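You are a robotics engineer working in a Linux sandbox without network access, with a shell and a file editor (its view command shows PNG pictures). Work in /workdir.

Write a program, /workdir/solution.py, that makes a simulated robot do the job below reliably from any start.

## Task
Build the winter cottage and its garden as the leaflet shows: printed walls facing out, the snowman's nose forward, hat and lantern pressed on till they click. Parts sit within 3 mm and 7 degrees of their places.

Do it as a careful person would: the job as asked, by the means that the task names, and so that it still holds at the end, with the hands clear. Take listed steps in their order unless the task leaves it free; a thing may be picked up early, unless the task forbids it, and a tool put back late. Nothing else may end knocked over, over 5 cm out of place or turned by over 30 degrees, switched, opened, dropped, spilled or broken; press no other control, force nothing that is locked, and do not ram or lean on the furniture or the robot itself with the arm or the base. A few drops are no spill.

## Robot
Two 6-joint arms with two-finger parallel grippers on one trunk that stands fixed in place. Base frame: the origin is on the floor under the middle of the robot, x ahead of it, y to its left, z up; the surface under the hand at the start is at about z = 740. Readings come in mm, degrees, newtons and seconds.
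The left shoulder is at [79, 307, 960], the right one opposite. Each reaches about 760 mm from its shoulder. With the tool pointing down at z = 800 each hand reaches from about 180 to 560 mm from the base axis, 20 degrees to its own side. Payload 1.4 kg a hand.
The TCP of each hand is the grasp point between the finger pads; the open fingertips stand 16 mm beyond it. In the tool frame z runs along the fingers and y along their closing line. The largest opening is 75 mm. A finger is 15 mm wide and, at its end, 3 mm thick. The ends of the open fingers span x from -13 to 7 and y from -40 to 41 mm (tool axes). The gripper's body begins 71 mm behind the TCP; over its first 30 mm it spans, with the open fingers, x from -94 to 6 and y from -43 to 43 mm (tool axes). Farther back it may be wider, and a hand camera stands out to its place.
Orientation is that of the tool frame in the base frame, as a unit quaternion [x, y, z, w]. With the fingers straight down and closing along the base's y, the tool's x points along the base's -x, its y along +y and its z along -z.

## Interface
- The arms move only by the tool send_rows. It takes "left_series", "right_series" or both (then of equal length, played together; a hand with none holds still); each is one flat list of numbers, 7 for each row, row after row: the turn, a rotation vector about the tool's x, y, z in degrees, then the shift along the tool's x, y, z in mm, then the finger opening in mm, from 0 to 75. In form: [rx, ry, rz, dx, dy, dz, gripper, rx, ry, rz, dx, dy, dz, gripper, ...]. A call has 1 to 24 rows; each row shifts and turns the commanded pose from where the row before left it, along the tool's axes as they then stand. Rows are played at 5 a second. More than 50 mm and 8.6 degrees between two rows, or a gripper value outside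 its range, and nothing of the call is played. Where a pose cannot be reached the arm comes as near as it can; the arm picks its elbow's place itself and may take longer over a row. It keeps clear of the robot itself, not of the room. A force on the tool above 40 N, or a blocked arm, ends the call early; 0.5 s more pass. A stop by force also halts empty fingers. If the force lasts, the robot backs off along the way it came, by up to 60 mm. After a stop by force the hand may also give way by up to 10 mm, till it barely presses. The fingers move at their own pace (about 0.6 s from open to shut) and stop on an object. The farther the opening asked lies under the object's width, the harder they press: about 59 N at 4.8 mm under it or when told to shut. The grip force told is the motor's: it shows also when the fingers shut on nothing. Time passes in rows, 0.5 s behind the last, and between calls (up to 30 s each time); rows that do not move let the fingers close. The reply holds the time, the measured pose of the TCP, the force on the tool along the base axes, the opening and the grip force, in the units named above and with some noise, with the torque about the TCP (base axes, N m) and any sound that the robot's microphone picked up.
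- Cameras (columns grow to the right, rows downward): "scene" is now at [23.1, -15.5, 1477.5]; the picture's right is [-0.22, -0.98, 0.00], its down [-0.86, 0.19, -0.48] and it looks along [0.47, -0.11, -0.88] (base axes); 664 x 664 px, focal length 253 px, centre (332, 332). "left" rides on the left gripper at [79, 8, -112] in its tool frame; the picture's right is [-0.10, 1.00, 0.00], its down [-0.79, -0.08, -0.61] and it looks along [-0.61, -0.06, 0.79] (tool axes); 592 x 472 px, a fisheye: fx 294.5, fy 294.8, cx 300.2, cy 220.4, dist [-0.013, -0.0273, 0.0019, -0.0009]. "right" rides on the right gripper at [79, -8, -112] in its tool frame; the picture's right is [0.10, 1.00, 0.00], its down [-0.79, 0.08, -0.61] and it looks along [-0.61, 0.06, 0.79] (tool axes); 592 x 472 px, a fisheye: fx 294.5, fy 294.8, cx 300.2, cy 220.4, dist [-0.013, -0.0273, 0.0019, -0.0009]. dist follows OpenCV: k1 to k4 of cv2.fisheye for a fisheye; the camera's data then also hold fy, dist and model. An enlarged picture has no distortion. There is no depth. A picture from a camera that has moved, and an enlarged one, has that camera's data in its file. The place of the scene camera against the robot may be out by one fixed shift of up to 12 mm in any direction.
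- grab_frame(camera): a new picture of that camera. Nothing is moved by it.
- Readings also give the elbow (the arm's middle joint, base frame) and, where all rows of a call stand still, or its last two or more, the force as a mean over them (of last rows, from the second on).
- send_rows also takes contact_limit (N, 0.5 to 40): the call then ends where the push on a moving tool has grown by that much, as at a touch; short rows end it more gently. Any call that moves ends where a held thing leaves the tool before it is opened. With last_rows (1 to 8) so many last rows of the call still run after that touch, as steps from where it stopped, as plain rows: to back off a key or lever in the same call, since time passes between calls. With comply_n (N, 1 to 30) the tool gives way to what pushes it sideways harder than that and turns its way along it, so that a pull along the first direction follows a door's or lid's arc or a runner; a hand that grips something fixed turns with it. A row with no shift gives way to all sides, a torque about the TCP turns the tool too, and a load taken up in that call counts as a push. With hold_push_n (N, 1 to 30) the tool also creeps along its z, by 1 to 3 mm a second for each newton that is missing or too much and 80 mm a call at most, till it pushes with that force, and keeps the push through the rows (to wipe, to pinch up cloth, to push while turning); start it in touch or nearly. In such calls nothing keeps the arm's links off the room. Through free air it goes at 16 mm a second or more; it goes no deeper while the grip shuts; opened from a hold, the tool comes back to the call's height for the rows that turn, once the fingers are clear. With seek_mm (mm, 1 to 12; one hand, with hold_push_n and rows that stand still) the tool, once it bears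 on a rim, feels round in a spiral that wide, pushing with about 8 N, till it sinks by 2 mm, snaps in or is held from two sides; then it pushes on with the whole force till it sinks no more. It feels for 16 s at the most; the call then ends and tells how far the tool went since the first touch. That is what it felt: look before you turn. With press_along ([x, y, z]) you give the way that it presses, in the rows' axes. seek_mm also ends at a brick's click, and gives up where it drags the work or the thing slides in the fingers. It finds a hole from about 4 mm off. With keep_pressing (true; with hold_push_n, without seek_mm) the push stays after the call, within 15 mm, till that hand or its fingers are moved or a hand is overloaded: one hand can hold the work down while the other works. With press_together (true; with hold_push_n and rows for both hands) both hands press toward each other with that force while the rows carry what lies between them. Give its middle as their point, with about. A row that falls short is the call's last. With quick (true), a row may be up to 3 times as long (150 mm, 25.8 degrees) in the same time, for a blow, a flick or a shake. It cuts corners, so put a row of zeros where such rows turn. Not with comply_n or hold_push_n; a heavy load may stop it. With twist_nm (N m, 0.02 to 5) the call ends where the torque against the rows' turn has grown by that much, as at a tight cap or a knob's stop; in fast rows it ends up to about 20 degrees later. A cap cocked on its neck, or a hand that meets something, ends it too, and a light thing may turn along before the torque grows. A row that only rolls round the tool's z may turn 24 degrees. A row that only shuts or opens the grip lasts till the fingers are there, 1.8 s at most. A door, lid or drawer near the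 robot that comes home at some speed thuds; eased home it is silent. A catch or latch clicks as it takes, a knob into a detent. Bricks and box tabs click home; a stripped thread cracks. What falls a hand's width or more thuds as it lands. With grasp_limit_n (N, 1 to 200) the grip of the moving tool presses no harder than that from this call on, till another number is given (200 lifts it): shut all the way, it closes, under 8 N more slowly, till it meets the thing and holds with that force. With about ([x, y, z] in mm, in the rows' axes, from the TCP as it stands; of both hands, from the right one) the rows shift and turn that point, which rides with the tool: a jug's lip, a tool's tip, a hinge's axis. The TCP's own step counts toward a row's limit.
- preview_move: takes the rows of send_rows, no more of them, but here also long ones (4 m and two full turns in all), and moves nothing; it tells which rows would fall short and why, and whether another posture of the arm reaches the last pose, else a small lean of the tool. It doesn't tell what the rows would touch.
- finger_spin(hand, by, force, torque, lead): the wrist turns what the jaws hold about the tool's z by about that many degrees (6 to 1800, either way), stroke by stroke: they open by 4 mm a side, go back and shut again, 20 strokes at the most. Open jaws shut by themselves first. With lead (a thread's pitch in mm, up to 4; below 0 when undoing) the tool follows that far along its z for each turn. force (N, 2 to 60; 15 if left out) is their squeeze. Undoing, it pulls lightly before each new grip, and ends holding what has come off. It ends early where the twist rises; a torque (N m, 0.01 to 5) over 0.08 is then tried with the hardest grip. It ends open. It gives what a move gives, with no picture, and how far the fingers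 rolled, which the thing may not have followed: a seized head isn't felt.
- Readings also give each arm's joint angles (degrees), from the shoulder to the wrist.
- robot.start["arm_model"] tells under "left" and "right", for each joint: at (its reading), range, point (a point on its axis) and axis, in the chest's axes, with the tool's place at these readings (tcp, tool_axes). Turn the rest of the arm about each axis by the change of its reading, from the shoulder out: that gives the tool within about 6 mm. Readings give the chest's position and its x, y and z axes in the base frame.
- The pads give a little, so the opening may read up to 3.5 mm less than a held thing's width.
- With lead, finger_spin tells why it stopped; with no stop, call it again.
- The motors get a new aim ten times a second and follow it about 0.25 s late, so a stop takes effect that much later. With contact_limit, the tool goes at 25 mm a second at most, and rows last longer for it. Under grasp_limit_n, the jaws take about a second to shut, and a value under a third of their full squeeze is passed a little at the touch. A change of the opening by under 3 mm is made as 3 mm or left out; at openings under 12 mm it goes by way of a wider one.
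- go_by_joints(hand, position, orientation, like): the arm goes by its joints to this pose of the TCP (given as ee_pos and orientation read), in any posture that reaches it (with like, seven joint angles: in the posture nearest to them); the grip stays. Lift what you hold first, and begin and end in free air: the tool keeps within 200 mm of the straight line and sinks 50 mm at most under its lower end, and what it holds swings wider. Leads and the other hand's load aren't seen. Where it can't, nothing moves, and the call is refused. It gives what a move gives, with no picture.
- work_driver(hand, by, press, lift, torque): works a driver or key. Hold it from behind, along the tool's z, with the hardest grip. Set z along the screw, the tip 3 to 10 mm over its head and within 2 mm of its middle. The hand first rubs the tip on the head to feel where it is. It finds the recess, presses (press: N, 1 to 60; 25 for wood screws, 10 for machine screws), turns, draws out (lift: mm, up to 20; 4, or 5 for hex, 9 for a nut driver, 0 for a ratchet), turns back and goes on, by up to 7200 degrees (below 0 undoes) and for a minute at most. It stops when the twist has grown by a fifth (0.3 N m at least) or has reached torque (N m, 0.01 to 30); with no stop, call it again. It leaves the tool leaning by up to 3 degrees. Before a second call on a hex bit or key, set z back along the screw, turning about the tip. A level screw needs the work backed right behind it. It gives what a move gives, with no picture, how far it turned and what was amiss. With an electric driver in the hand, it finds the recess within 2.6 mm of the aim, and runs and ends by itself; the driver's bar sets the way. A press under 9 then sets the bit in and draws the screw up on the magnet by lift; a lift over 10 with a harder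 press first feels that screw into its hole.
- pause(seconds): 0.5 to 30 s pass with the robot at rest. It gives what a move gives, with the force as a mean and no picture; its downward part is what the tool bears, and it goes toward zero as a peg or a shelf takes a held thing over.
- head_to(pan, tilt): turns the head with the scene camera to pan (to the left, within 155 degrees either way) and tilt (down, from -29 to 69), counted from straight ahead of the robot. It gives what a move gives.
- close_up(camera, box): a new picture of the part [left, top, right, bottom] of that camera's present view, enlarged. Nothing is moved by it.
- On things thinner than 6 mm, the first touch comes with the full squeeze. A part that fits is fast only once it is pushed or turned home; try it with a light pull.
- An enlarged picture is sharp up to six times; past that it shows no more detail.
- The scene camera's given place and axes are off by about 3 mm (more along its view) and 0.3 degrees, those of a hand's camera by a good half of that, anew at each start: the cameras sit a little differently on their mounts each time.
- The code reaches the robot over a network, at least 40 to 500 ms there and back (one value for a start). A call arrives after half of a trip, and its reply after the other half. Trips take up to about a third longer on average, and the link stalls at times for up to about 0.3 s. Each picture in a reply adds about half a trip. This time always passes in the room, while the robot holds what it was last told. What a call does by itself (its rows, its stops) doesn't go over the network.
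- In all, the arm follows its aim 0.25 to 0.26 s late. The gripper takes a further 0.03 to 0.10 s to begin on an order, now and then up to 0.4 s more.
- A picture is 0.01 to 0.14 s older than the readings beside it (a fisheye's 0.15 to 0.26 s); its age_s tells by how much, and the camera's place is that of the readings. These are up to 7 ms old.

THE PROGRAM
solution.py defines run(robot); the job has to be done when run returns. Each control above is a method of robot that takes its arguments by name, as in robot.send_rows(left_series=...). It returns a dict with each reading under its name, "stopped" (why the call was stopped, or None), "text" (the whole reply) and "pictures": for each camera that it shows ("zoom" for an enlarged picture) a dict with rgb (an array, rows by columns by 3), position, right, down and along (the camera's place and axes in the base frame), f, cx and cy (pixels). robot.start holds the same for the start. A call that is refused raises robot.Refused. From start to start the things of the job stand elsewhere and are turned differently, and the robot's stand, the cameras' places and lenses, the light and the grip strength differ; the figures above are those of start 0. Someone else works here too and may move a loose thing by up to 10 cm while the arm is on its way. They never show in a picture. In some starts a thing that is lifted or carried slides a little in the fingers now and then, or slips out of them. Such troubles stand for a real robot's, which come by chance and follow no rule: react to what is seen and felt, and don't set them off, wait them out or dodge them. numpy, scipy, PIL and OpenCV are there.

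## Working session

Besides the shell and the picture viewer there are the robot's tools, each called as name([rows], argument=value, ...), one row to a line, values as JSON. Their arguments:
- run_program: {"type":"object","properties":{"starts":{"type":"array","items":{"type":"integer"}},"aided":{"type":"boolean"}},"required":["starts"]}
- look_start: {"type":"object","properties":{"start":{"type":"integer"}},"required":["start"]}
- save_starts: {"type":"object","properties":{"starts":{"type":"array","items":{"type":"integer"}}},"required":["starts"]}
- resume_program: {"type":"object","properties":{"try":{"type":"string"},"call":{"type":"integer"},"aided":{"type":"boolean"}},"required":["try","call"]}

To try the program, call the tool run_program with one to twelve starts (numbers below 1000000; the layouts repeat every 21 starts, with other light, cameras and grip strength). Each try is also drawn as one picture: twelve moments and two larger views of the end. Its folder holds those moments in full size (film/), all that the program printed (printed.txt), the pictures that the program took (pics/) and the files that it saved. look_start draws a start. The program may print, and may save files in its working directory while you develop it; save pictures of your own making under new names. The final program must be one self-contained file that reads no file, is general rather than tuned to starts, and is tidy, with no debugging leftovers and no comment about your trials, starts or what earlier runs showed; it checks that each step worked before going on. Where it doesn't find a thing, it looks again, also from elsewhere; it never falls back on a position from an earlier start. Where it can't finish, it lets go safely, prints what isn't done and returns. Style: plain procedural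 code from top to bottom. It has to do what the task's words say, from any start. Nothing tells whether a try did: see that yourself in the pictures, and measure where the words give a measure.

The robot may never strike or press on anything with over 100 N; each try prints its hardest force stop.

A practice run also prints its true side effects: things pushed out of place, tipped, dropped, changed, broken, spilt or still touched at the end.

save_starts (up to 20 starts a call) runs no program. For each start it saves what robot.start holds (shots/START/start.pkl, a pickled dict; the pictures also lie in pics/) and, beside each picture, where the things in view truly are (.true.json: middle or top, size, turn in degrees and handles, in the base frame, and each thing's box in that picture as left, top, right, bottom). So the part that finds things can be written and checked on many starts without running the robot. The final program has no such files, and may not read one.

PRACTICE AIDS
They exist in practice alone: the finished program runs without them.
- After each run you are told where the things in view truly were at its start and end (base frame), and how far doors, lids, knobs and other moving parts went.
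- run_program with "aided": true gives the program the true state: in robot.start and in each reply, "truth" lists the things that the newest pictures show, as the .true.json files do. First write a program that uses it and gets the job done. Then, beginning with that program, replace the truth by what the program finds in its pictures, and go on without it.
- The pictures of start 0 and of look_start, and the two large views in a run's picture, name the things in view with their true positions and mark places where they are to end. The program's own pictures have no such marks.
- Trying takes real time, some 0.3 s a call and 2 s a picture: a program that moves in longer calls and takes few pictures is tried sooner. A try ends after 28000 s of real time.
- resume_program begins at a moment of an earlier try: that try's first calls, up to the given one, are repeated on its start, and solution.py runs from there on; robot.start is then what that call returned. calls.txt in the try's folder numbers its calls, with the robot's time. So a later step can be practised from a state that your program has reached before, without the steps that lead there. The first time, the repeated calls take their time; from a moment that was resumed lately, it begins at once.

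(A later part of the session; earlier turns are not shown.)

```bash
cd /workdir/dev; cat shapes.py find.py
```

```text
# ---------------------------------------------------------------- the kit

SLOTS = {"door": (0, 0.5, 0), "back": (0, 69.5, 180), "left": (-38.5, 35, -90), "right": (38.5, 35, 90),
         "front left": (-68, -76, 0), "front right": (68, -76, 0),
         "far left": (-117, -34, -90), "far right": (117, -34, 90)}
HOLES = {"green tree": (-94, 56), "teal tree": (94, 56), "gold tree": (-78, -16), "lamp post": (-38, -38),
         "snowman body": (70, -34)}
GATE = [(-23, -76), (23, -76)]
RECESS = (0, 35)
RACK_SLOTS = [(x, y) for x in (-52, 52) for y in (-60, -20, 20, 60)]
HOLDER_HOLES = [(-60, 55), (0, 55), (60, 55), (-60, -5), (0, -5)]
HOLDER_POSTS = [(-60, -59), (0, -59)]


def paint(form, material, x0, x1, y0, y1, z0, z1):
    inside = ((form["skin"][:, :3] >= (x0, y0, z0)) & (form["skin"][:, :3] <= (x1, y1, z1))).all(1)
    form["materials"] = np.where(inside, material, form["materials"])


def base_shape():
    marks = [loop_marks(rectangle(0, 0, 260, 180, 0), 6, 1), circle_marks(18.7, 0, RECESS, 3, -1)]
    for x, y, angle in SLOTS.values():
        marks.append(loop_marks(rectangle(x, y, *((3.6, 41) if angle % 180 else (41, 3.6)), 0), 3, -1))
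    marks += [circle_marks(9.5, 0, hole, 2.5, -1) for hole in HOLES.values()]
    marks += [loop_marks(rectangle(x, y, 13, 13, 0), 2.5, -1) for x, y in GATE]
    form = shape([(box(-130, 130, -90, 90, -18, 0), "")], marks, step=7)
    paint(form, "snow", -129, 129, -89, 89, -1, 1)
    paint(form, "", -45, 45, -82, 75, -1, 1)
    for x, y in HOLES.values():
        paint(form, "", x - 11, x + 11, y - 11, y + 11, -1, 1)
        paint(form, "hole", x - 6, x + 6, y - 6, y + 6, -1, 1)
    return form


def rack_shape():
    marks = [loop_marks(rectangle(0, 0, 190, 160, 0), 6)]
    return shape([(box(-95, 95, -80, 80, -16, 0), "")], marks, step=7)


def holder_shape():
    marks = [loop_marks(rectangle(0, 0, 170, 160, 0), 6)] + [circle_marks(9.5, 0, c, 2.5, -1) for c in HOLDER_HOLES]
    return shape([(box(-85, 85, -80, 80, -12, 0), "")], marks, step=7)


def leaflet_shape():
    sheet = rectangle(0, 148.5, 420, 297, 0)
    corners = apply(pose(turn("x", 60)), sheet)
    marks = loop_marks(sheet, 8, 1) @ np.kron(np.eye(3), turn("x", 60).T)
    return whole([solid(np.vstack([corners, corners * (1, 0, 0) + (0, 190, 0)]))], [marks], [], None, [])


def upright(outline, y):
    return [(x, y, z) for x, z in outline]


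def flat_shape(outlines, edge, material, prints=()):
    """A part of 3 mm board with a tab: convex outlines, the outer edge, and printed fields on the face toward -y."""
    tab = [(-20, 0), (-20, -10), (20, -10), (20, 0)]
    pieces = [(np.array(upright(o, -1.5) + upright(o, 1.5), float), material) for o in list(outlines) + [tab]]
    marks = [loop_marks(upright(edge + tab, y)) for y in (-1.5, 1.5)]
    marks += [line_marks((x, -1.5, z), (x, 1.5, z), 1.0, trim=0.3) for x, z in edge + tab[1:3]]
    for _, x0, x1, z0, z1 in prints:
        marks.append(loop_marks(upright([(x0, z0), (x1, z0), (x1, z1), (x0, z1)], -1.5)))
    form = shape(pieces, marks)
    if prints:
        paint(form, "blue", -39, 39, -2, -1.4, 1, 97)
    for colour, x0, x1, z0, z1 in prints:
        paint(form, "", x0 - 2, x1 + 2, -2, -1.4, z0 - 2, z1 + 2)
        paint(form, colour, x0 + 3, x1 - 3, -2, -1.4, z0 + 3, z1 - 3)
    return form


def wall_shape(outline, prints):
    return flat_shape([outline], outline, "", prints)


def fence_shape():
    pickets = [[(x + 4, 0), (x + 4, 26.5), (x, 30.5), (x - 4, 26.5), (x - 4, 0)] for x in range(30, -31, -12)]
    rails = [[(-34, z0), (34, z0), (34, z1), (-34, z1)] for z0, z1 in ((0, 7), (16, 21))]
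    edge = [(34, 0)]
    for picket in pickets:
        edge += [(picket[0][0], 21)] + picket[1:4] + [(picket[4][0], 21)]
    return flat_shape(pickets + rails, edge + [(-34, 0)], "white")


def roof_shape():
    pieces, marks = [(box(-9, 9, -9, 9, 44, 75), "")], []
    for s in (-1, 1):
        section = [(0, 53.1), (51 * s, 2.1), (48.9 * s, 0), (0, 48.9)]
        pieces.append((np.array(upright(section, -46) + upright(section, 46)), "purple"))
        marks += [line_marks((x, -46, z), (x, 46, z)) for x, z in section[1:3]]
        marks += [line_marks(*upright(ends, y)) for y in (-46, 46) for ends in (section[:2], section[2:])]
        marks += [line_marks((9 * s, y, 45), (9 * s, y, 75)) for y in (-9, 9)]
    form = shape(pieces, marks + [loop_marks(rectangle(0, 0, 18, 18, 75))], step=4)
    paint(form, "", -16, 16, -47, 47, 0, 76)
    paint(form, "white", -7, 7, -45, -10, 46, 54)
    paint(form, "white", -7, 7, 10, 45, 46, 54)
    form["materials"][form["skin"][:, 5] < 0.3] = ""
    return form


def ball(r, centre, z0, z1, height=None):
    """Profile of a ball between two heights."""
    a = np.linspace(*np.arcsin(np.clip((np.array([z0, z1]) - centre) / (height or r), -0.995, 0.995)), 8)
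    return list(zip(r * np.cos(a), centre + (height or r) * np.sin(a)))


def tube(r, z0, z1):
    return [(r, z0), (r, z1)]


def tree_shape(colour, radius, height):
    cone = [(radius - 1.2, 17), (radius - 0.2, 22), (5.4, height - 11), (0.5, height)]
    return turned_shape([(tube(9, 0, 13), ""), (tube(5, 13, 17), ""), (cone, colour)],
                        [(9, 0), (9, 13), (radius - 1.2, 17)], step=2.5)


def head_shape():
    nose = apply(pose(turn("x", 90), (0, 0, 8.3)), np.vstack([ring(2.2, 10.5, 8), ring(0.5, 17, 8)]))
    marks = [line_marks((2.1 * s, -11, 8.3), (0.5 * s, -17, 8.3), 0.5) for s in (-1, 1)]
    form = turned_shape([(ball(11, 8.5, 0, 17), "white")], [(7, 17), (2.4, 17)], [(nose, "orange")], marks, 1.0)
    paint(form, "", -3.5, 3.5, -3.5, 3.5, -1, 18)
    for x in (-4.2, 4.2):
        paint(form, "black", x - 0.7, x + 0.7, -12, -5, 11.4, 12.8)
    paint(form, "black", -1.6, 1.6, -1.6, 1.6, -1, 18)
    return form


def gate_post_shape():
    marks = [loop_marks(rectangle(0, 0, 12, 12, z), 1.5) for z in (0, 44)]
    marks += [line_marks((x, y, 0), (x, y, 44)) for x in (-6, 6) for y in (-6, 6)]
    return turned_shape([(ball(4.5, 48, 44, 52.5), "white")], [], [(box(-6, 6, -6, 6, 0, 44), "red")], marks)


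def kit_shapes():
    gable = [(40, 0), (40, 58), (0, 98), (-40, 58), (-40, 0)]
    side = [(32.5, 0), (32.5, 56.5), (-32.5, 56.5), (-32.5, 0)]
    return {
        "base": base_shape(), "rack": rack_shape(), "holder": holder_shape(), "leaflet": leaflet_shape(),
        "door gable": wall_shape(gable, [("red", -13.5, 13.5, 0.5, 45)]),
        "window gable": wall_shape(gable, [("yellow", -31, -7, 17, 45), ("yellow", 7, 31, 17, 45)]),
        "side wall": wall_shape(side, [("yellow", -14.5, 14.5, 16, 44)]),
        "fence": fence_shape(), "roof": roof_shape(), "gate post": gate_post_shape(), "snowman head": head_shape(),
        "green tree": tree_shape("green", 16, 97), "teal tree": tree_shape("teal", 14, 79),
        "gold tree": tree_shape("gold", 12, 61),
        "tea light": turned_shape([(tube(18, 0, 17), "white"), ([(2, 17), (4, 24), (3, 30), (0.5, 36)], "orange")],
                                  [(18, 0), (18, 17)]),
        "snowman body": turned_shape([(tube(9, 0, 13), "white"), (ball(14.3, 25.5, 13, 37), "white"),
                                      (tube(9.6, 37, 39.5), "red"), (tube(2, 39.5, 63.5), "")],
                                     [(9, 0), (9.6, 37), (9.6, 39.5), (2, 63.5)]),
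        "lamp post": turned_shape([(tube(9, 0, 13), "black"), ([(5.2, 13), (5.2, 25), (3.3, 30)], "black"),
                                   (tube(3.3, 30, 62), "black"), (tube(4.7, 62, 64.5), "black"),
                                   (tube(2, 64.5, 70), "black")], [(9, 0), (9, 13), (4.7, 62), (4.7, 64.5), (2, 70)]),
        "hat": turned_shape([(tube(10.5, 0, 1.6), "black"), ([(6.6, 1.6), (7, 13.5)], "black")],
                            [(10.5, 0), (10.5, 1.6), (7, 13.5)], step=1.5),
        "lantern": turned_shape([(tube(7, 0, 9), "yellow"), ([(7, 9), (7.8, 14)], "yellow"),
                                 ([(8.8, 14), (8.8, 15), (1.5, 21)], "black")], [(7, 0), (3, 0), (7.8, 14), (8.8, 14)], step=1.5)}


def finger_corners(sign, opening):
    tip = [(16, -3, 3), (-4, -22, 6), (-30, -46, 13)]
    root = [(-30, -46, 13), (-52, -94, 23), (-70, -94, 23)]
    return [np.array([(x, sign * (opening / 2 + y), z) for z, back, thick in rows for x in (back, 7)
                      for y in (0, thick)], float) for rows in (tip, root)]


def hand_shape(hand, opening):
    y = 8 * SIDE[hand]
    pieces = finger_corners(-1, opening) + finger_corners(1, opening)
    pieces += [box(-94, 6, -43, 43, -88, -66), np.vstack([ring(30, z, 8, (-44, 0)) for z in (-145, -88)]),
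               box(-20, 72, y - 8, y + 8, -128, -117)]
    return whole([solid(corners) for corners in pieces], [], [], None, [])


# ---------------------------------------------------------------- finding things by their colours

COLOURS = {  # log of red and of blue over green, and of brightness, against the table's wood; then their spreads
    "black": (-0.12, 0.23, -1.15, 0.09, 0.13, 0.6), "blue": (-0.4, 0.39, -0.45, 0.12, 0.11, 0.45),
    "gold": (0.04, -0.35, -0.29, 0.06, 0.11, 0.35), "green": (-0.38, -0.03, -0.72, 0.11, 0.11, 0.45),
    "hole": (-0.06, 0.12, -0.8, 0.12, 0.16, 0.5), "orange": (0.35, -0.45, -0.2, 0.2, 0.2, 0.45),
    "purple": (0.35, 0.71, -0.53, 0.12, 0.15, 0.45),
    "red": (0.75, 0.2, -0.8, 0.22, 0.2, 0.6), "snow": (-0.18, 0.29, 0.62, 0.06, 0.07, 0.18),
    "teal": (-0.64, 0.24, -0.47, 0.14, 0.1, 0.45), "white": (-0.12, 0.2, 0.15, 0.08, 0.09, 0.55),
    "wood": (0, 0, -0.1, 0.06, 0.07, 0.4), "yellow": (0.07, -0.62, -0.2, 0.09, 0.2, 0.55)}
AREA = (150, 780, -580, 440)


def grid(x0, x1, y0, y1, step, z=0.0):
    x, y = np.meshgrid(np.arange(x0, x1 + 0.01, step), np.arange(y0, y1 + 0.01, step), indexing="ij")
    return np.stack([x, y, np.full(x.shape, float(z))], -1)


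def wood_colour(view):
    uv = project(view, grid(220, 700, -480, 260, 5, TABLE))
    rgb = sample(view["rgb"], uv)[in_picture(view, uv)]
    wood = (rgb[:, 0] > 1.25 * rgb[:, 2]) & (rgb[:, 1] > 1.1 * rgb[:, 2]) & (rgb[:, 0] > rgb[:, 1]) & (rgb[:, 1] > 40)
    return np.median(rgb[wood], 0) if wood.sum() > 10 else np.array([148.0, 120, 88])


def likeness(view, points, materials):
    """How much the picture looks like the material at each point (0 to 1); points has two leading axes."""
    if "wood" not in view:
        view["wood"] = wood_colour(view)
    uv = project(view, points)
    tone = np.log((sample(view["rgb"], uv) + 10) / (view["wood"] + 10))
    hue = np.stack([tone[..., 0] - tone[..., 1], tone[..., 2] - tone[..., 1], tone.mean(-1)], -1)
    colour = np.array([COLOURS[m] for m in materials])
    return in_picture(view, uv) / (1 + (((hue - colour[:, :3]) / colour[:, 3:]) ** 2).sum(-1) ** 2 / 16)


def colour_match(view, form, T, screens=(), shifts=np.zeros((1, 3))):
    """For each shift of the pose: how far the shape shows its colours, and how far they end at its outline."""
    rng = np.random.default_rng(0)
    eye = view["T"][:3, 3]
    local = apply(inv(T), eye)
    way = local - form["skin"][:, :3]
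    way /= np.linalg.norm(way, axis=1, keepdims=True)
    facing = (way * form["skin"][:, 3:]).sum(1)
    picked = np.nonzero((form["materials"] != "") & (facing > rng.uniform(0.1, 0.9, len(facing))))[0]
    picked = np.hstack([rng.permutation(picked[form["materials"][picked] == material])[:200]
                        for material in np.unique(form["materials"])])
    picked = picked[~hidden(form["solids"], local, form["skin"][picked, :3], -0.4)]
    inner, way, materials = form["skin"][picked, :3], way[picked], form["materials"][picked]
    aside = np.cross(way, rng.standard_normal(way.shape))
    rim = 2.5 + 0.06 * form["radius"]
    outer = inner + 2 * rim * aside / np.linalg.norm(aside, axis=1, keepdims=True)
    beside = ~hidden(form["solids"], local, outer - 300 * way, 0.5 * rim)
    inner, outer = apply(T, inner), apply(T, outer)
    seen = ~covered(screens, eye, inner) & in_picture(view, project(view, inner))
    if seen.sum() < max(6, 0.3 * len(seen)):
        return np.zeros(len(shifts))
    beside = rng.permutation(np.nonzero(beside & seen & ~covered(screens, eye, outer))[0])[:70]
    score, total = 0, 0
    for material in np.unique(materials[seen]):
        own = np.nonzero(seen & (materials == material))[0]
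        weight = len(own) ** 0.3
        score = score + weight * likeness(view, inner[own[:60]] + shifts[:, None], [material]).mean(1)
        total += weight
    spill = likeness(view, outer[beside] + shifts[:, None], materials[beside]).mean(1) if len(beside) else 0.3
    return score / total * (1 - spill) * (0.6 + 0.4 * seen.mean())


def colour_spots(view, material, size, height, screens, count):
    """The places where a blob of this material and size shows best. height(points) is its level, or 0 to skip."""
    step = max(2.0, size / 5)
    points = grid(*AREA, step)
    points[..., 2] = height(points)
    image = np.where(points[..., 2] > 0, likeness(view, points, [material]), 0).astype(np.float32)
    image = cv2.GaussianBlur(image, (0, 0), 0.3 * size / step) - 0.6 * cv2.GaussianBlur(image, (0, 0), size / step)
    peak = (image >= cv2.dilate(image, np.ones((2 * int(0.5 * size / step) + 1,) * 2))) & (image > 0.04)
    spots = points[peak][np.argsort(-image[peak])[:300]]
    return spots[~covered(screens, view["T"][:3, 3], spots)][:count]


def match_near(view, form, poses, reach, screens):
    """The best of these poses, each shifted by up to reach mm: (score, pose)."""
    shifts = grid(-reach, reach, -reach, reach, reach / 3).reshape(-1, 3)
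    found = []
    for T in poses:
        scores = colour_match(view, form, T, screens, shifts)
        found.append((scores.max(), pose(None, shifts[scores.argmax()]) @ T))
    return max(found, key=lambda entry: entry[0])


def onto_spot(view, form, material, T, spot):
    """The pose T, shifted level till its patches of this material lie in the line of sight to the spot."""
    rows = form["skin"][form["materials"] == material]
    ray = spot - view["T"][:3, 3]
    weights = np.maximum(-rows[:, 3:] @ T[:3, :3].T @ ray, 1e-3)
    middle = apply(T, np.average(rows[:, :3], 0, weights))
    return pose(None, spot + ray * (middle[2] - spot[2]) / ray[2] - middle) @ T


def fit_shape(views, form, T, cov, screens=(), search=True):
    return fit(views, lambda view, now: visible_marks(form, now, view["T"][:3, 3], screens), T,
               apply(T, form["centre"]), cov, search)


def heading(T):
    return np.degrees(np.arctan2(T[1, 0], T[0, 0]))


def find_board(view, form, material, size, anchor, z, yaws):
    """Finds a board, with what stands in it, by a blob of a material that lies at the anchor."""
    found = [(0.0, None)]
    for spot in colour_spots(view, material, size, lambda _: z + anchor[2], (), 5):
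        poses = [pose(turn("z", yaw), spot) @ pose(None, -np.array(anchor, float)) for yaw in yaws]
        score, T = match_near(view, form, poses, 0.5 * size, ())
        found.append(match_near(view, form, [T @ pose(turn("z", a)) for a in (-6, -3, 0, 3, 6)], 0.15 * size, ()))
    return max(found, key=lambda entry: entry[0])
```

```bash
cd /workdir/dev; cat survey.py room.py plan.py
```

```text
# ---------------------------------------------------------------- what stands where

BOARDS = {"base": 18, "rack": 16, "holder": 12}
HOLDER_DEPTH = 7
RESTS = {  # the telling colour, the size of its blob, and the ways a part may rest: its turn about x and about y
    "tea light": ("white", 36, [(0, 0), (0, 90), (0, 135)]),
    "roof": ("purple", 90, [(0, 0), (90, 0), (0, 135)]),
    "green tree": ("green", 34, [(0, 0), (0, 99)]), "teal tree": ("teal", 30, [(0, 0), (0, 99)]),
    "gold tree": ("gold", 24, [(0, 0), (0, 102)]),
    "snowman body": ("red", 14, [(0, 0), (0, 77)]), "lamp post": ("black", 18, [(0, 0), (0, 92)]),
    "lantern": ("yellow", 14, [(0, 83), (0, 0)]),
    "snowman head": ("white", 22, [(0, 0), (0, 180), (0, 90), (-90, 0)]),
    "hat": ("black", 18, [(0, 0), (0, 180), (0, 106)]),
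    "gate post": ("red", 20, [(0, 90), (0, 0)]), "fence": ("white", 40, [(90, 0), (-90, 0)]),
    "side wall": ("blue", 55, [(-90, 0)]), "door gable": ("blue", 70, [(-90, 0)]),
    "window gable": ("blue", 70, [(-90, 0)])}
ROUND = ("tea light", "green tree", "teal tree", "gold tree", "snowman body", "lamp post", "lantern", "hat")


def add_thing(cell, name, kind, T, on=None):
    cell["things"][name] = {"kind": kind, "form": cell["forms"][kind], "T": T, "on": on, "done": False}


def standing(cell, but=()):
    """The things whose place is known and that no hand holds."""
    return {name: thing for name, thing in cell["things"].items()
            if name not in but and thing["T"] is not None and thing["on"] not in SIDE}


def screens_of(cell, but=(), margin=1.0):
    return [(thing["form"], thing["T"], -0.2 if name in BOARDS else margin)
            for name, thing in standing(cell, but).items()]


def ground(cell, points):
    """The height of the table or board under each point."""
    z = np.full(np.shape(points)[:-1], TABLE)
    for name, thing in standing(cell).items():
        if name in BOARDS:
            local = np.abs(apply(inv(thing["T"]), points)[..., :2])
            z = np.where((local < thing["form"]["corners"].max(0)[:2]).all(-1), thing["T"][2, 3], z)
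    return z


def at_rest(form, R, z):
    return pose(R, (0, 0, z - (form["corners"] @ R[2]).min()))


def on_table(cell, view, spot, size, screens):
    """Whether a spot lies on the base or amid this table's wood, rather than on the leaflet or at a neighbour's."""
    if ground(cell, spot) > TABLE:
        return True
    around = ring(min(0.6 * size + 12, 50), spot[2], 36, spot[:2])
    around = around[~covered(screens, view["T"][:3, 3], around) & in_picture(view, project(view, around))]
    return size > 50 or len(around) > 8 and np.mean(likeness(view, around[None], ["wood"]) > 0.3) > 0.5


def find_part(cell, view, name, screens=()):
    """Looks for a part all over a view: (score, pose, what it stands in)."""
    thing = cell["things"][name]
    form, (material, size, rests) = thing["form"], RESTS[thing["kind"]]
    screens = list(screens) + screens_of(cell, [name], 2.0)
    turns = [turn("x", a) @ turn("y", b) for a, b in rests]
    patch = form["skin"][form["materials"] == material, :3].mean(0)
    level = apply(at_rest(form, turns[0], 0), patch)[2]
    snow = TABLE + BOARDS["base"] if material == "white" else np.inf
    spots = colour_spots(view, material, size, lambda p: (ground(cell, p) + level) * (ground(cell, p) < snow), screens, 30)
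    reach = max(size, form["radius"])
    found = []
    for spot in [spot for spot in spots if on_table(cell, view, spot, size, screens)][:4]:
        for R in turns:
            yaws = [0] if thing["kind"] in ROUND and abs(R[2, 2]) > 0.99 else range(0, 360, 20)
            start = at_rest(form, R, spot[2] - level)
            poses = [onto_spot(view, form, material, pose(turn("z", yaw)) @ start, spot) for yaw in yaws]
            score, T = match_near(view, form, poses, 0.25 * reach, screens)
            poses = [shifted(T, apply(T, form["centre"]), np.radians([0, 0, 0, 0, 0, a])) for a in (0, -7, 7)]
            score, T = match_near(view, form, poses[:len(yaws)], 0.08 * reach, screens)
            T[2, 3] += ground(cell, apply(T, form["centre"])) + level - spot[2]
            found.append((score, T, None, 1.0 if R is turns[0] else 0.75))
    if thing["kind"] in HOLES:
        for x, y in HOLDER_HOLES:
            T = cell["things"]["holder"]["T"] @ pose(None, (x, y, -HOLDER_DEPTH))
            found.append(match_near(view, form, [T], 1.5, screens) + ("holder", 1.2))
    judged = [(0.0, None, None)]
    for score, T, on, habit in sorted(found, key=lambda entry: -entry[0] * entry[3])[:5]:
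        if score > max(0.15, judged[0][0]):
            tilt = 0.2 if abs(T[2, 2]) > 0.99 else 2
            edges = fit_shape([view], form, T, spread((1.5, 1.5, 0.3), (tilt, tilt, 6)), screens)
            score = colour_match(view, form, edges["T"], screens)[0] * (0.2 + edges["share"]) * habit
            judged = sorted(judged + [(score, edges["T"], on)], key=lambda entry: -entry[0])
    return judged[0]


def find_base(cell, view):
    form = cell["forms"]["base"]
    score, T = find_board(view, form, "snow", 150, (0, 0, 0), TABLE + BOARDS["base"], range(0, 360, 10))
    if T is None:
        return None
    fits = [fit_shape([view], form, T @ pose(turn("z", a)), spread(8, (0.3, 0.3, 3))) for a in (0, 180)]
    best = fit_shape([view], form, max(fits, key=lambda f: f["share"])["T"], spread(8, (0.3, 0.3, 1)), search=False)
    return best["T"] if best["share"] > 0.5 else None


def find_rack(cell, view):
    """Finds the rack, and tells the walls in it apart by their prints."""
    forms = cell["forms"]
    kinds = ["side wall", "side wall", "door gable", "window gable"] + ["fence"] * 4
    slots = [pose(None, (x, y, 0)) for x, y in RACK_SLOTS]
    filled = joined([(forms["rack"], np.eye(4))] + [(forms[kind], T) for kind, T in zip(kinds, slots)])
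    score, T = find_board(view, filled, "blue", 100, (-52, 10, 35), TABLE + BOARDS["rack"], range(-140, -39, 10))
    if T is None:
        return
    T = fit_shape([view], filled, T, spread((5, 5, 0.3), (0.2, 0.2, 2)))["T"]
    add_thing(cell, "rack", "rack", T)
    for i, slot in enumerate(slots):
        if i < 4:
            screens = screens_of(cell)
            kinds[i] = max(WALLS, key=lambda kind: colour_match(view, forms[kind], T @ slot, screens)[0]
                           + 0.25 * (kind == kinds[i]))
        number = " %d" % kinds[:i + 1].count(kinds[i]) if kinds[i] in ("side wall", "fence") else ""
        add_thing(cell, kinds[i] + number, kinds[i], T @ slot, "rack")


WALLS = ("side wall", "door gable", "window gable")


def find_holder(cell, view):
    forms = cell["forms"]
    holes = [pose(None, (x, y, -HOLDER_DEPTH)) for x, y in HOLDER_POSTS]
    filled = joined([(forms["holder"], np.eye(4))] + [(forms["gate post"], T) for T in holes])
    anchor = HOLDER_POSTS[0] + (18,)
    score, T = find_board(view, filled, "red", 20, anchor, TABLE + BOARDS["holder"], range(-170, -9, 8))
    if T is not None:
        T = fit_shape([view], filled, T, spread((2, 2, 0.3), (0.2, 0.2, 2.5)))["T"]
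        add_thing(cell, "holder", "holder", T)
        for i, hole in enumerate(holes):
            add_thing(cell, "gate post %d" % (i + 1), "gate post", T @ hole, "holder")


def find_leaflet(cell, view):
    form, screens = cell["forms"]["leaflet"], screens_of(cell)
    back = apply(cell["things"]["base"]["T"], cell["forms"]["base"]["corners"])[:, 0].max()
    fits = [fit_shape([view], form, pose(turn("z", -93), (back + x, y, TABLE)), spread((25, 30, 0.5), (0.5, 0.5, 6)), screens)
            for x in (50, 120) for y in (-160, -90, -20, 50)]
    T = max(fits, key=lambda found: found["share"])["T"]
    add_thing(cell, "leaflet", "leaflet", fit_shape([view], form, T, spread((8, 8, 0.5), (0.5, 0.5, 2)), screens)["T"])


# ---------------------------------------------------------------- room for the hand

MAP_CORNER, MAP_SIZE = np.array([0, -750]), (950, 1450)
CLOUDS = {}


def hand_cloud(hand, opening):
    """Points all over the hand and wrist, in the tool's axes."""
    key = hand, int(np.ceil(opening / 2))
    if key not in CLOUDS:
        pieces = [piece["corners"] for piece in hand_shape(hand, 2 * key[1])["solids"]]
        pieces += [box(70, 106, 8 * SIDE[hand] - 18, 8 * SIDE[hand] + 18, -138, -102),
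                   np.vstack([ring(42, z, 8, (-44, 0)) for z in (-205, -145)])]
        CLOUDS[key] = np.vstack([np.vstack([corners, surface_points(corners, 5 if corners[:, 2].max() > 0 else 10)[:, :3]])
                                 for corners in pieces])
    return CLOUDS[key]


def at_trunk(points, margin):
    """Whether points lie at the robot's own trunk or the plate that carries its shoulders."""
    x, y, z = np.moveaxis(points, -1, 0)
    return (x < 158 + margin) & (np.abs(y) < 405 + margin) & (z > 878 - margin) & (z < 1020)


def relief(thing):
    """The top of a thing in mm over the table, on a grid of 1 mm: (where it lies on the map, heights)."""
    if thing.get("relief") is None or thing["relief"][0] is not thing["T"]:
        corners = apply(thing["T"], thing["form"]["corners"])[:, :2] - MAP_CORNER
        low = np.clip(corners.min(0), 0, MAP_SIZE).astype(int)
        high = np.clip(corners.max(0) + 2, 0, MAP_SIZE).astype(int)
        x, y = np.meshgrid(*(np.arange(a, b, dtype=np.float32) + c for a, b, c in zip(low, high, MAP_CORNER)), indexing="ij")
        heights = np.zeros(x.shape, np.float32)
        for piece in thing["form"]["solids"]:
            normals = piece["normals"] @ thing["T"][:3, :3].T
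            top, bottom = np.full(x.shape, np.inf), np.full(x.shape, -np.inf)
            for (nx, ny, nz), offset in zip(normals, piece["offsets"] - normals @ thing["T"][:3, 3] - 0.3):
                z = -(nx * x + ny * y + offset) / (nz if abs(nz) > 1e-6 else 1e-6)
                top, bottom = (np.minimum(top, z), bottom) if nz > -1e-6 else (top, np.maximum(bottom, z))
            heights = np.maximum(heights, np.where(top >= bottom, top - TABLE, 0))
        thing["relief"] = thing["T"], np.s_[low[0]:high[0], low[1]:high[1]], heights.clip(0, 235).round().astype(np.uint8)
    return thing["relief"][1:]


def height_map(cell, but=()):
    """The height of everything over the table; the neighbours' things at both sides count as a low wall."""
    heights = np.zeros(MAP_SIZE, np.uint8)
    if "band" in cell:
        heights[:, :int(cell["band"][0] - MAP_CORNER[1])] = heights[:, int(cell["band"][1] - MAP_CORNER[1]):] = 38
    for thing in standing(cell, but).values():
        where, top = relief(thing)
        heights[where] = np.maximum(heights[where], top)
    return heights


def widened(heights, by):
    return cv2.dilate(heights, cv2.getStructuringElement(cv2.MORPH_ELLIPSE, (2 * by + 1,) * 2))


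def height_at(heights, points):
    i, j = (np.clip(points[..., k] - MAP_CORNER[k] + 0.5, 0, MAP_SIZE[k] - 1).astype(np.int32) for k in (0, 1))
    return heights[i, j] + np.float32(TABLE)


def room_maps(cell, but=()):
    """Height maps with a growing gap kept round the parts; the first must never be entered."""
    heights = height_map(cell, but)
    boards = height_map(cell, [name for name in cell["things"] if name not in BOARDS])
    parts = np.where(heights > boards, heights, 0)
    return np.stack([np.maximum(widened(boards, gap), np.where(widened(parts, gap) > 0, widened(parts, gap) + gap, 0))
                     for gap in (2, 4, 7, 11)], -1)


def strain(arm, poses):
    """How awkward these tool poses are for the arm; infinite where it doesn't reach them with room to spare."""
    places = wrist_place(arm["hand"], inv(stand(arm)) @ poses)
    q = joints_at(places) - arm["errors"][18:24]
    spare = np.minimum(q - JOINT_RANGE[:, 0], JOINT_RANGE[:, 1] - q) - (3, 3, 3, 9, 12, 5)
    spare[:, 2] = REACH - np.hypot(places[:, 1], np.maximum(np.abs(places[:, 2]), places[:, 2] + 15))
    cost = 3 * np.exp(-spare.clip(0) / 12).sum(1) + ((q[:, 4] - 90) / 60) ** 2 + 0.3 * (q[:, 5] / 90) ** 2
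    return np.where((spare > 0).all(1) & (places[:, 1] > 90), cost, np.inf)


def pose_costs(arm, poses, opening, maps):
    """The cost of having the open hand at each pose, having come from above."""
    cost = strain(arm, poses)
    cloud = hand_cloud(arm["hand"], opening).astype(np.float32)
    for group in np.array_split(np.nonzero(np.isfinite(cost))[0], 1 + len(cost) // 400):
        T = poses[group].astype(np.float32)
        points = cloud @ T[:, :3, :3].transpose(0, 2, 1) + T[:, None, :3, 3]
        inside = (height_at(maps, points) + 0.5 > points[..., 2:]).any(1)
        points[..., 2] = np.where(points[..., 2] < 880, points[..., 2] + 50, points[..., 2])
        cost[group] += np.where(inside[:, 0] | at_trunk(points, 6).any(1), np.inf, inside[:, 1:] @ (3, 1.5, 0.5))
    return cost


# ---------------------------------------------------------------- choosing grips

GRIPS = {  # heights on the part where it may be pinched, where along the fingers, its width there, the squeeze (N)
    "tea light": ([13.5], 11, 36, 20), "roof": ([66], 7, 18, 30),
    "window gable": ([55, 68], 4, 3, 40), "door gable": ([55, 68], 4, 3, 40), "side wall": ([42], 4, 3, 40),
    "fence": ([17], 6, 3, 40), "gate post": ([30], 6, 12, 30),
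    "green tree": ([33], 13, 29, 15), "teal tree": ([29], 13, 26, 15), "gold tree": ([26], 13, 23, 15),
    "snowman body": ([25.5], 9, 28.6, 25), "lamp post": ([23], 11, 10.4, 30),
    "snowman head": ([8.5], 11.5, 22, 25), "hat": ([9.5], 11.5, 14, 40), "lantern": ([4.5], 12, 15, 40)}
FLAT = WALLS + ("fence",)
PEG_DEPTH, RECESS_DEPTH = 10.0, 4.0


def likenesses(kind):
    """The turns about its own z that leave a part looking the same."""
    count = 36 if kind in ROUND else {"gate post": 4, "fence": 2, "roof": 2}.get(kind, 1)
    return np.array([pose(turn("z", 360 * k / count)) for k in range(count)])


def grips_of(cell, kind):
    """The tool poses in which a part may be held, in the part's axes, and how much each is disliked."""
    if kind not in cell["grips"]:
        heights, pad, width, _ = GRIPS[kind]
        form, cloud = cell["forms"][kind], hand_cloud("right", width + 3)
        spins = range(0, 360 // len(likenesses(kind)), {"snowman head": 15, "roof": 90}.get(kind, 180))
        poses, costs = [], []
        for spin in spins:
            for lean in range(-75, 76, 5) if kind in FLAT else range(-135, 136, 10 if kind == "snowman head" else 5):
                for height in heights:
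                    R = turn("z", spin) @ turn("y", -lean) @ DOWN
                    G = pose(R, (0, 0, height) - pad * R[:, 2])
                    points = apply(G, cloud)
                    points = points[np.linalg.norm(points - form["centre"], axis=1) < form["radius"]]
                    if (distance_to(form["solids"], points) > 0).all():
                        poses.append(G)
                        unseen = 6 * (kind == "snowman head" and R[1, 0] > 0)
                        costs.append(min((lean / 22) ** 2, 4 + abs(lean) / 22) + 0.3 * heights.index(height) + unseen)
        cell["grips"][kind] = np.array(poses), np.array(costs)
    return cell["grips"][kind]


def grip_costs(cell, kind, T, opening, maps, grips):
    """For each hand and grip, the least cost of holding a part that stands at T, and the tool's pose for it."""
    poses = T @ likenesses(kind) @ grips[:, None]
    costs = np.array([pose_costs(cell["arms"][hand], poses.reshape(-1, 4, 4), opening, maps).reshape(poses.shape[:2])
                      for hand in SIDE])
    return costs.min(2), poses[np.arange(len(grips)), costs.argmin(2)]


def free_spots(cell, name, count):
    """Places on the table, in reach of both hands where possible, with room all round for a part."""
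    heights = height_map(cell, [name])
    room = cv2.distanceTransform((heights == 0).astype(np.uint8), cv2.DIST_L2, 3)
    points = grid(230, 520, -420, 300, 10, TABLE).reshape(-1, 3)
    room = height_at(room, points) - TABLE - cell["things"][name]["form"]["radius"] * 0.8
    worth = np.where(room > 12, np.minimum(room, 45) - 0.08 * np.hypot(points[:, 0] - 340, points[:, 1]), -np.inf)
    spots = []
    while len(spots) < count and np.isfinite(worth.max()):
        spots.append(points[worth.argmax()])
        worth[np.linalg.norm(points - spots[-1], axis=1) < 70] = -np.inf
    return spots


def stopovers(cell, name):
    """Where a part may be put down for a new grip: (pose, the board that it then stands in)."""
    things = cell["things"]
    form, kind = things[name]["form"], things[name]["kind"]
    if kind in FLAT:
        slots = [(things["base"]["T"] @ pose(turn("z", a), (x, y, 0)), "base") for x, y, a in SLOTS.values()]
        slots += [(things["rack"]["T"] @ pose(None, (x, y, 0)), "rack") for x, y in RACK_SLOTS]
        heights = height_map(cell, [name])
        return [(T @ pose(turn("z", a)), on) for T, on in slots for a in (0, 180)[:2 // len(likenesses(kind))]
                if (height_at(heights, apply(T, grid(-41, 41, -2, 2, 2))) < T[2, 3] + 2).all()]
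    found = []
    for spot in free_spots(cell, name, 4):
        for k, (a, b) in enumerate(RESTS[kind][2]):
            T = at_rest(form, turn("x", a) @ turn("y", b), TABLE)
            T[:2, 3] -= apply(T, form["centre"])[:2]
            yaws = [0] if kind in ROUND and abs(T[2, 2]) > 0.99 else range(0, 360, 30)
            found += [(pose(turn("z", yaw), spot * (1, 1, 0)) @ T, None) for yaw in yaws]
    return found


def plan_move(cell, name, goal):
    """The first leg of the cheapest way to bring a part to its goal, with stopovers if need be, or None."""
    thing = cell["things"][name]
    kind, maps = thing["kind"], room_maps(cell, [name])
    grips, dislike = grips_of(cell, kind)
    wide, narrow = GRIPS[kind][2] + 11, GRIPS[kind][2] + 7
    take, tools = grip_costs(cell, kind, thing["T"], wide, maps, grips)
    onward = grip_costs(cell, kind, goal, narrow, maps, grips)[0] + dislike
    stops, target = [(goal, "goal")], np.zeros(take.shape, int)
    if (take + onward).min() > 16 and np.isfinite(take).any():
        stops += stopovers(cell, name)
        rests = np.array([grip_costs(cell, kind, T, wide, maps, grips)[0] for T, _ in stops[1:]]).reshape((-1,) + take.shape)
        risks = np.array([10 if T[2, 2] > 0.99 else 14 for T, _ in stops[1:]])
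        for _ in range(3 if len(rests) else 0):
            through = rests + dislike + ((rests + onward).min((1, 2)) + risks)[:, None, None]
            target = np.where(through.min(0) < onward, through.argmin(0) + 1, target)
            onward = np.minimum(onward, through.min(0))
    best = np.unravel_index((take + onward).argmin(), take.shape)
    if not np.isfinite((take + onward)[best]):
        return None
    T, on = stops[target[best]]
    return {"hand": list(SIDE)[best[0]], "tool": tools[best], "to": T, "on": on, "cost": (take + onward)[best]}


def building_steps():
    """The parts in the leaflet's order: (name, what it sits on, its pose on that)."""
    def slot(name):
        x, y, angle = SLOTS[name]
        return "base", pose(turn("z", angle), (x, y, 0))

    steps = [("tea light", "base", pose(None, RECESS + (-RECESS_DEPTH,))),
             ("window gable",) + slot("back"), ("door gable",) + slot("door"),
             ("side wall 1",) + slot("right"), ("side wall 2",) + slot("left"),
             ("roof", "base", pose(None, RECESS + (49.1,)))]
    steps += [(name, "base", pose(None, HOLES[name] + (-PEG_DEPTH,)))
              for name in ("green tree", "teal tree", "gold tree", "snowman body", "lamp post")]
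    steps += [("lantern", "lamp post", pose(None, (0, 0, 64.5))), ("snowman head", "snowman body", pose(None, (0, 0, 39.5))),
              ("hat", "snowman body", pose(None, (0, 0, 56.5)))]
    steps += [("gate post %d" % (k + 1), "base", pose(None, place + (-PEG_DEPTH,))) for k, place in enumerate(GATE)]
    fences = ("far right", "far left", "front right", "front left")
    return steps + [("fence %d" % (k + 1),) + slot(place) for k, place in enumerate(fences)]
```

```bash
cd /workdir/dev; cat dev.py e8.py build.py lib.py /tmp/pl.py /tmp/s4.py
```

```text
# ---------------------------------------------------------------- DEV ONLY
import pickle, time, copy, sys, os
np.set_printoptions(precision=2, suppress=True, linewidth=200)
DEV = {"n": 0, "t": 0.0, "pics": 0, "truth": None, "log": []}


class Spy:
    def __init__(s, robot):
        s.robot = robot; s.Refused = robot.Refused; s.start = robot.start

    def __getattr__(s, name):
        f = getattr(s.robot, name)

        def call(**k):
            r = f(**k)
            DEV["n"] += 1
            DEV["pics"] += len(r.get("pictures", {}))
            DEV["t"] = r.get("t", DEV["t"])
            if r.get("truth"): DEV["truth"] = r["truth"]
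            DEV["last"] = r if "t" in r else DEV.get("last")
            if r.get("stopped"): say("STOPPED", r["stopped"])
            for line in r["text"].split("\n"):
                if any(w in line for w in ("sound", "click", "thud", "heard")): say("TEXT", line)
            return r
        return call


def say(*a):
    print("[%d %.0fs]" % (DEV["n"], DEV["t"]), *a, flush=True)


def trace(tag, found, views, form, T, screens):
    say("fit %-18s share %.2f n %d col %.2f surprise %.1f d" % (tag, found["share"], found["count"], found.get("colour", 0), found["surprise"]),
        found["twist"][:3].round(1), np.degrees(found["twist"][3:]).round(1), "sd", np.sqrt(np.diag(found["cov"])[:3]).round(2))
    view = views[-1]
    im = view["rgb"].astype(np.uint8)[..., ::-1].copy()
    for u, v in project(view, visible_marks(form, T, view["T"][:3, 3], screens)[:, :3]):
        if 0 <= u < im.shape[1] - 1 and 0 <= v < im.shape[0] - 1: cv2.circle(im, (int(u * 8), int(v * 8)), 7, (0, 255, 0), -1, cv2.LINE_AA, 3)
    cv2.putText(im, "%d %s %.2f" % (DEV["n"], tag, found["share"]), (5, 22), 0, 0.7, (255, 0, 255), 2)
    cv2.imwrite("fit_%04d_%s.jpg" % (DEV["n"], tag.replace(" ", "_")), im, [cv2.IMWRITE_JPEG_QUALITY, 88])
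    DEV["log"].append({"n": DEV["n"], "tag": tag, "T": T, "cam": view["T"], "share": found["share"], "pic": DEV["pics"], "screens": [(t[1], t[2]) for t in screens[-2:]]})


def trace_board(tag, found, arm, views, marks, pivot):
    say("fit %-18s share %.2f n %d surprise %.1f d" % (tag, found["share"], found["count"], found["surprise"]),
        found["twist"][:3].round(1), np.degrees(found["twist"][3:]).round(1))
    DEV["log"].append({"n": DEV["n"], "tag": "board " + tag, "hand": arm["hand"], "q": arm["q"], "way": arm["way"], "seat": arm["seat"], "holds": arm["holds"],
                       "cam": views[0]["T"], "T": found["T"], "cov": found["cov"], "pivot": pivot, "share": found["share"], "twist": found["twist"], "pic": DEV["pics"]})
    if found["share"] > 0.7 and not SAVE_BASE: return
    view = views[0]
    im = view["rgb"].astype(np.uint8)[..., ::-1].copy()
    for u, v in project(view, marks(view, found["T"])[:, :3]):
        if 0 <= u < im.shape[1] - 1 and 0 <= v < im.shape[0] - 1: cv2.circle(im, (int(u * 8), int(v * 8)), 5, (0, 255, 0), -1, cv2.LINE_AA, 3)
    cv2.imwrite("fit_%04d_%s.jpg" % (DEV["n"], tag), im, [cv2.IMWRITE_JPEG_QUALITY, 88])


def trace_miss(arm, T):
    d = tool_pose(arm) @ inv(T)
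    say("miss", (tool_pose(arm)[:3, 3] - T[:3, 3]).round(1), np.degrees(rotvec(d[:3, :3])).round(1))


def checkpoint(cell, tag):
    state = {k: v for k, v in cell.items() if k not in ("robot", "forms", "grips")}
    state["things"] = {n: {k: v for k, v in t.items() if k not in ("form", "relief")} for n, t in cell["things"].items()}
    state["arms"] = {h: dict(a, lens=dict(a["lens"], rgb=np.broadcast_to(0, a["lens"]["rgb"].shape).shape)) for h, a in cell["arms"].items()}
    cell["robot"].pause(seconds=0.5)
    state["t"] = DEV["t"]
    pickle.dump(state, open("cp_%d.pkl" % DEV["n"], "wb"))
    pickle.dump(DEV["log"], open("fits.pkl", "wb"))
    say("CHECKPOINT", tag, "cpu %.0f" % time.process_time())


def restore(robot, path, n):
    cell = pickle.load(open(path, "rb"))
    cell.update(robot=robot, forms=kit_shapes(), grips={})
    for t in cell["things"].values(): t["form"] = cell["forms"][t["kind"]]
    for a in cell["arms"].values(): a["lens"]["rgb"] = np.zeros(a["lens"]["rgb"], np.uint8)
    DEV["n"] = n
    return cell


def truth(word):
    return [{k: t[k] for k in ("name", "centre", "yaw", "tilt", "foot_top_z")} for t in DEV["truth"] or [] if word in t["name"]]


def which_start(robot):
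    d = pickle.load(open("/workdir/dev/starts.pkl", "rb"))
    v = robot.start["right_ee_pos"] + robot.start["left_ee_pos"] + robot.start["head pan, tilt"]
    return min(d, key=lambda i: np.abs(np.array(d[i]) - v).sum())

def run(robot):
    robot = Spy(robot)
    names = [s[0] for s in building_steps()]
    only = {13: names[:6], 9: names[:6], 16: names[6:9] + names[14:17], 8: names[6:8] + names[15:19]}.get(which_start(robot), names[9:14])
    if RESUME:
        cell = restore(robot, *RESUME)
    else:
        cell = begin(robot)
        survey(cell)
        for arm in cell["arms"].values():
            calibrate(cell, arm)
            say(arm["errors"][:12], arm["errors"][18:])
            park(cell, arm)
    for name, on, place in building_steps():
        if cell["things"][name]["done"] or name not in only: continue
        checkpoint(cell, name)
        ok = install(cell, name, on, place)
        cell["things"][name]["done"] = True
        say("RESULT", name, ok)
        if cell["things"][name]["T"] is None and name in ("lamp post", "snowman body"): break
    for arm in cell["arms"].values():
        park(cell, arm)
    checkpoint(cell, "end")
    scene_views(cell)
import sys,glob
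# build.py experiment.py [run_folder call]
parts=['head','kin','geo','vis','shapes','find','survey','arm','room','plan','look','act','dev']
s=''.join(open('/workdir/dev/%s.py'%p).read() for p in parts)
s+='\nSAVE_BASE = %s\n'%('-b' in sys.argv)
a=[x for x in sys.argv[1:] if not x.startswith('-')]
s+='RESUME = %r\n'%(('/workdir/runs/%s/cp_%s.pkl'%(a[1],a[2]),int(a[2])) if len(a)>1 else None,)
s+=open('/workdir/dev/'+a[0]).read()
compile(s,'solution.py','exec')
open('/workdir/solution.py','w').write(s)
import json,glob,pickle,os
_d='/workdir/dev/'
for _f in ['head','kin','geo','vis','shapes','find','survey','arm','room','plan','look','act','dev']:
    exec(compile(open(_d+_f+'.py').read(),_d+_f+'.py','exec'))
np.set_printoptions(precision=2,suppress=True,linewidth=170)
def load(fn):
    p=json.load(open(fn.replace('.png','.json')))
    p['rgb']=cv2.imread(fn)[...,::-1].copy()
    return p
def draw(view,marks,S=2,col=(0,255,0),im=None):
    if im is None: im=cv2.resize(view['rgb'].astype(np.uint8)[...,::-1],None,fx=S,fy=S,interpolation=cv2.INTER_CUBIC)
    uv=(project(view,marks[:,:3])+0.5)*S-0.5
    for u,v in uv:
        if 0<=u<im.shape[1]-1 and 0<=v<im.shape[0]-1: im[int(v+.5),int(u+.5)]=col
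    return im
def runpics(run):
    """pair log entries with their picture files"""
    L=pickle.load(open(run+'/log.pkl','rb'))
    fs=[f for f in sorted(glob.glob(run+'/pics/*.png')) if not os.path.basename(f).startswith('000')]
    out=[];k=0;last=None
    for tag,r,c in L:
        if 'right_ee_pos' in r: last=r
        for cam in r['pictures']:
            while True:
                p=load(fs[k]);k+=1
                if np.allclose(p['position'],r['pictures'][cam]['position']) and fs[k-1].endswith(cam+'.png'): break
            out.append((tag,cam,p,last,c,fs[k-1]))
    return out
def rectify(v,O,ax,up,x0,x1,z0,z1,S,grid=10,gamma=0.7):
    a=np.arange(x0,x1,1/S);z=np.arange(z1,z0,-1/S);A,Z=np.meshgrid(a,z)
    X=np.array(O,float)+A[...,None]*np.array(ax,float)+Z[...,None]*np.array(up,float)
    im=sample(v['rgb'],project(v,X));im=(255*(im/255)**gamma).astype(np.uint8)[...,::-1].copy()
    for t in range(-200,200,grid):
        y=int((z1-t)*S);x=int((t-x0)*S)
        cv2.putText(im,str(t),(0,y),0,0.3,(0,255,255));cv2.putText(im,str(t),(x,im.shape[0]-2),0,0.3,(0,255,255))
        for u in range(-200,200,grid): cv2.circle(im,(int((u-x0)*S),y),1,(0,255,0),-1)
    return im
def hcat(ims):
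    H=max(i.shape[0] for i in ims)
    return np.hstack([np.pad(i,((0,H-i.shape[0]),(0,0),(0,0))) for i in ims])
def vcat(ims):
    W=max(i.shape[1] for i in ims)
    return np.vstack([np.pad(i,((0,0),(0,W-i.shape[1]),(0,0))) for i in ims])
def layout(i):
    d={}
    for c in ['scene','left','right']:
        for th in json.load(open(f'/workdir/shots/{i}/pics/000_{c}.true.json'))['things']:
            d[(th['name'],tuple(th['centre']))]=th
    return list(d.values())
def survey_views(i):
    d=glob.glob(f'/workdir/runs/0[01][04]_start{i}')[0]
    return mosaic([make_view(load(f)) for f in sorted(glob.glob(d+'/pics/*zoom.png'))]),make_view(load(sorted(glob.glob(d+'/pics/*scene.png'))[-1]))
import sys,time;sys.path.insert(0,'/workdir/dev')
from lib import *
F=kit_shapes();C=pickle.load(open('/tmp/cells.pkl','rb'));GR={}
start=pickle.load(open('/workdir/shots/0/start.pkl','rb'))
def mk(i):
    cell={'forms':F,'things':{},'grips':GR,'arms':{h:new_arm(start,h) for h in SIDE}}
    for k,(kind,T,on) in C[i].items(): add_thing(cell,k,kind,T,on)
    ys=np.hstack([apply(t['T'],t['form']['corners'])[:,1] for t in standing(cell).values()])
    cell['band']=(ys.min()-25,ys.max()+25)
    return cell
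if __name__=='__main__':
  for i in (map(int,sys.argv[1:]) if len(sys.argv)>1 else range(20)):
    cell=mk(i);s='%d:'%i;t=time.time()
    for name,on,P in building_steps():
        th=cell['things'][name];goal=cell['things'][on]['T']@P
        s+=' '+''.join(w[:2] for w in name.split())+'='
        if th['T'] is None: s+='?'
        for leg in range(4 if th['T'] is not None else 0):
            m=plan_move(cell,name,goal)
            if m is None:
                maps=room_maps(cell,[name]);g,_=grips_of(cell,th['kind'])
                s+='NONE(%d,%d)'%tuple(np.isfinite(grip_costs(cell,th['kind'],T,GRIPS[th['kind']][2]+9,maps,g)[0]).sum() for T in (th['T'],goal));break
            z=(inv(th['T'])@m['tool'])[2,:3]
            s+='%s%.0f/%.0f'%(m['hand'][0].upper(),np.degrees(np.arctan2(z[0],-z[2])),m['cost'])
            th['T']=m['to']
            if m['on']=='goal': break
            s+='>'
        th['T']=goal
    print(s,'%.0fs'%(time.time()-t))
import sys,time;sys.path.insert(0,'/workdir/dev')
from lib import *
F=kit_shapes();cells={}
names={'cottage roof':'roof','battery tea light':'tea light','green paper tree':'green tree','teal paper tree':'teal tree','gold paper tree':'gold tree','snowman body':'snowman body','snowman head':'snowman head','door gable':'door gable'}
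for i in (map(int,sys.argv[1:]) if len(sys.argv)>1 else range(20)):
    v,w=survey_views(i);cell={'forms':F,'things':{}};t=time.time();L=layout(i)
    T=find_base(cell,v);b=[t for t in L if 'base' in t['name']][0]
    TB=pose(turn('z',heading(T)),b['centre'][:2]+[758]);D=TB@inv(T);v['T']=D@v['T'];w['T']=D@w['T']
    add_thing(cell,'base','base',TB);find_rack(cell,v);find_holder(cell,v);find_leaflet(cell,w)
    s='%d %.1fs b%.0f/%.0f'%(i,time.time()-t,heading(T),b['yaw'])
    for k in ['roof','green tree','teal tree','snowman body','tea light','gold tree','snowman head','lamp post','lantern','hat']:
        add_thing(cell,k,k,None);sc,T,on=find_part(cell,v,k);cell['things'][k].update(T=T if sc>0.25 else None,on=on)
        s+=' %s %.2f%s'%(k.split()[-1][:4] if 'snow' in k else k[:4],sc,'H' if on else 'L' if T is not None and T[2,2]<.9 else '')
    for t_ in L:
        if t_['name'] in names:
            th=cell['things'][names[t_['name']]]
            if th['T'] is None: s+=' MISS';continue
            e=np.linalg.norm(apply(th['T'],th['form']['centre'])[:2]-t_['centre'][:2]);ye=(heading(th['T'])-t_['yaw']+180)%360-180
            if th['kind']=='roof': ye=(ye+90)%180-90
            if e>3 or (th['kind'] not in ROUND and abs(ye)>5): s+=' ERR %s %.0fmm %.0fdeg'%(th['kind'],e,ye)
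    print(s,'%.1fs'%(time.time()-t));cells[i]={k:(th['kind'],th['T'],th['on']) for k,th in cell['things'].items()}
    if len(sys.argv)>1:
        im=None
        for th in standing(cell).values(): im=draw(v,visible_marks(th['form'],th['T'],v['T'][:3,3]),1,im=im)
        cv2.imwrite('/workdir/pics/a.png',im[:900])
if len(sys.argv)==1: pickle.dump(cells,open('/tmp/cells.pkl','wb'))
```

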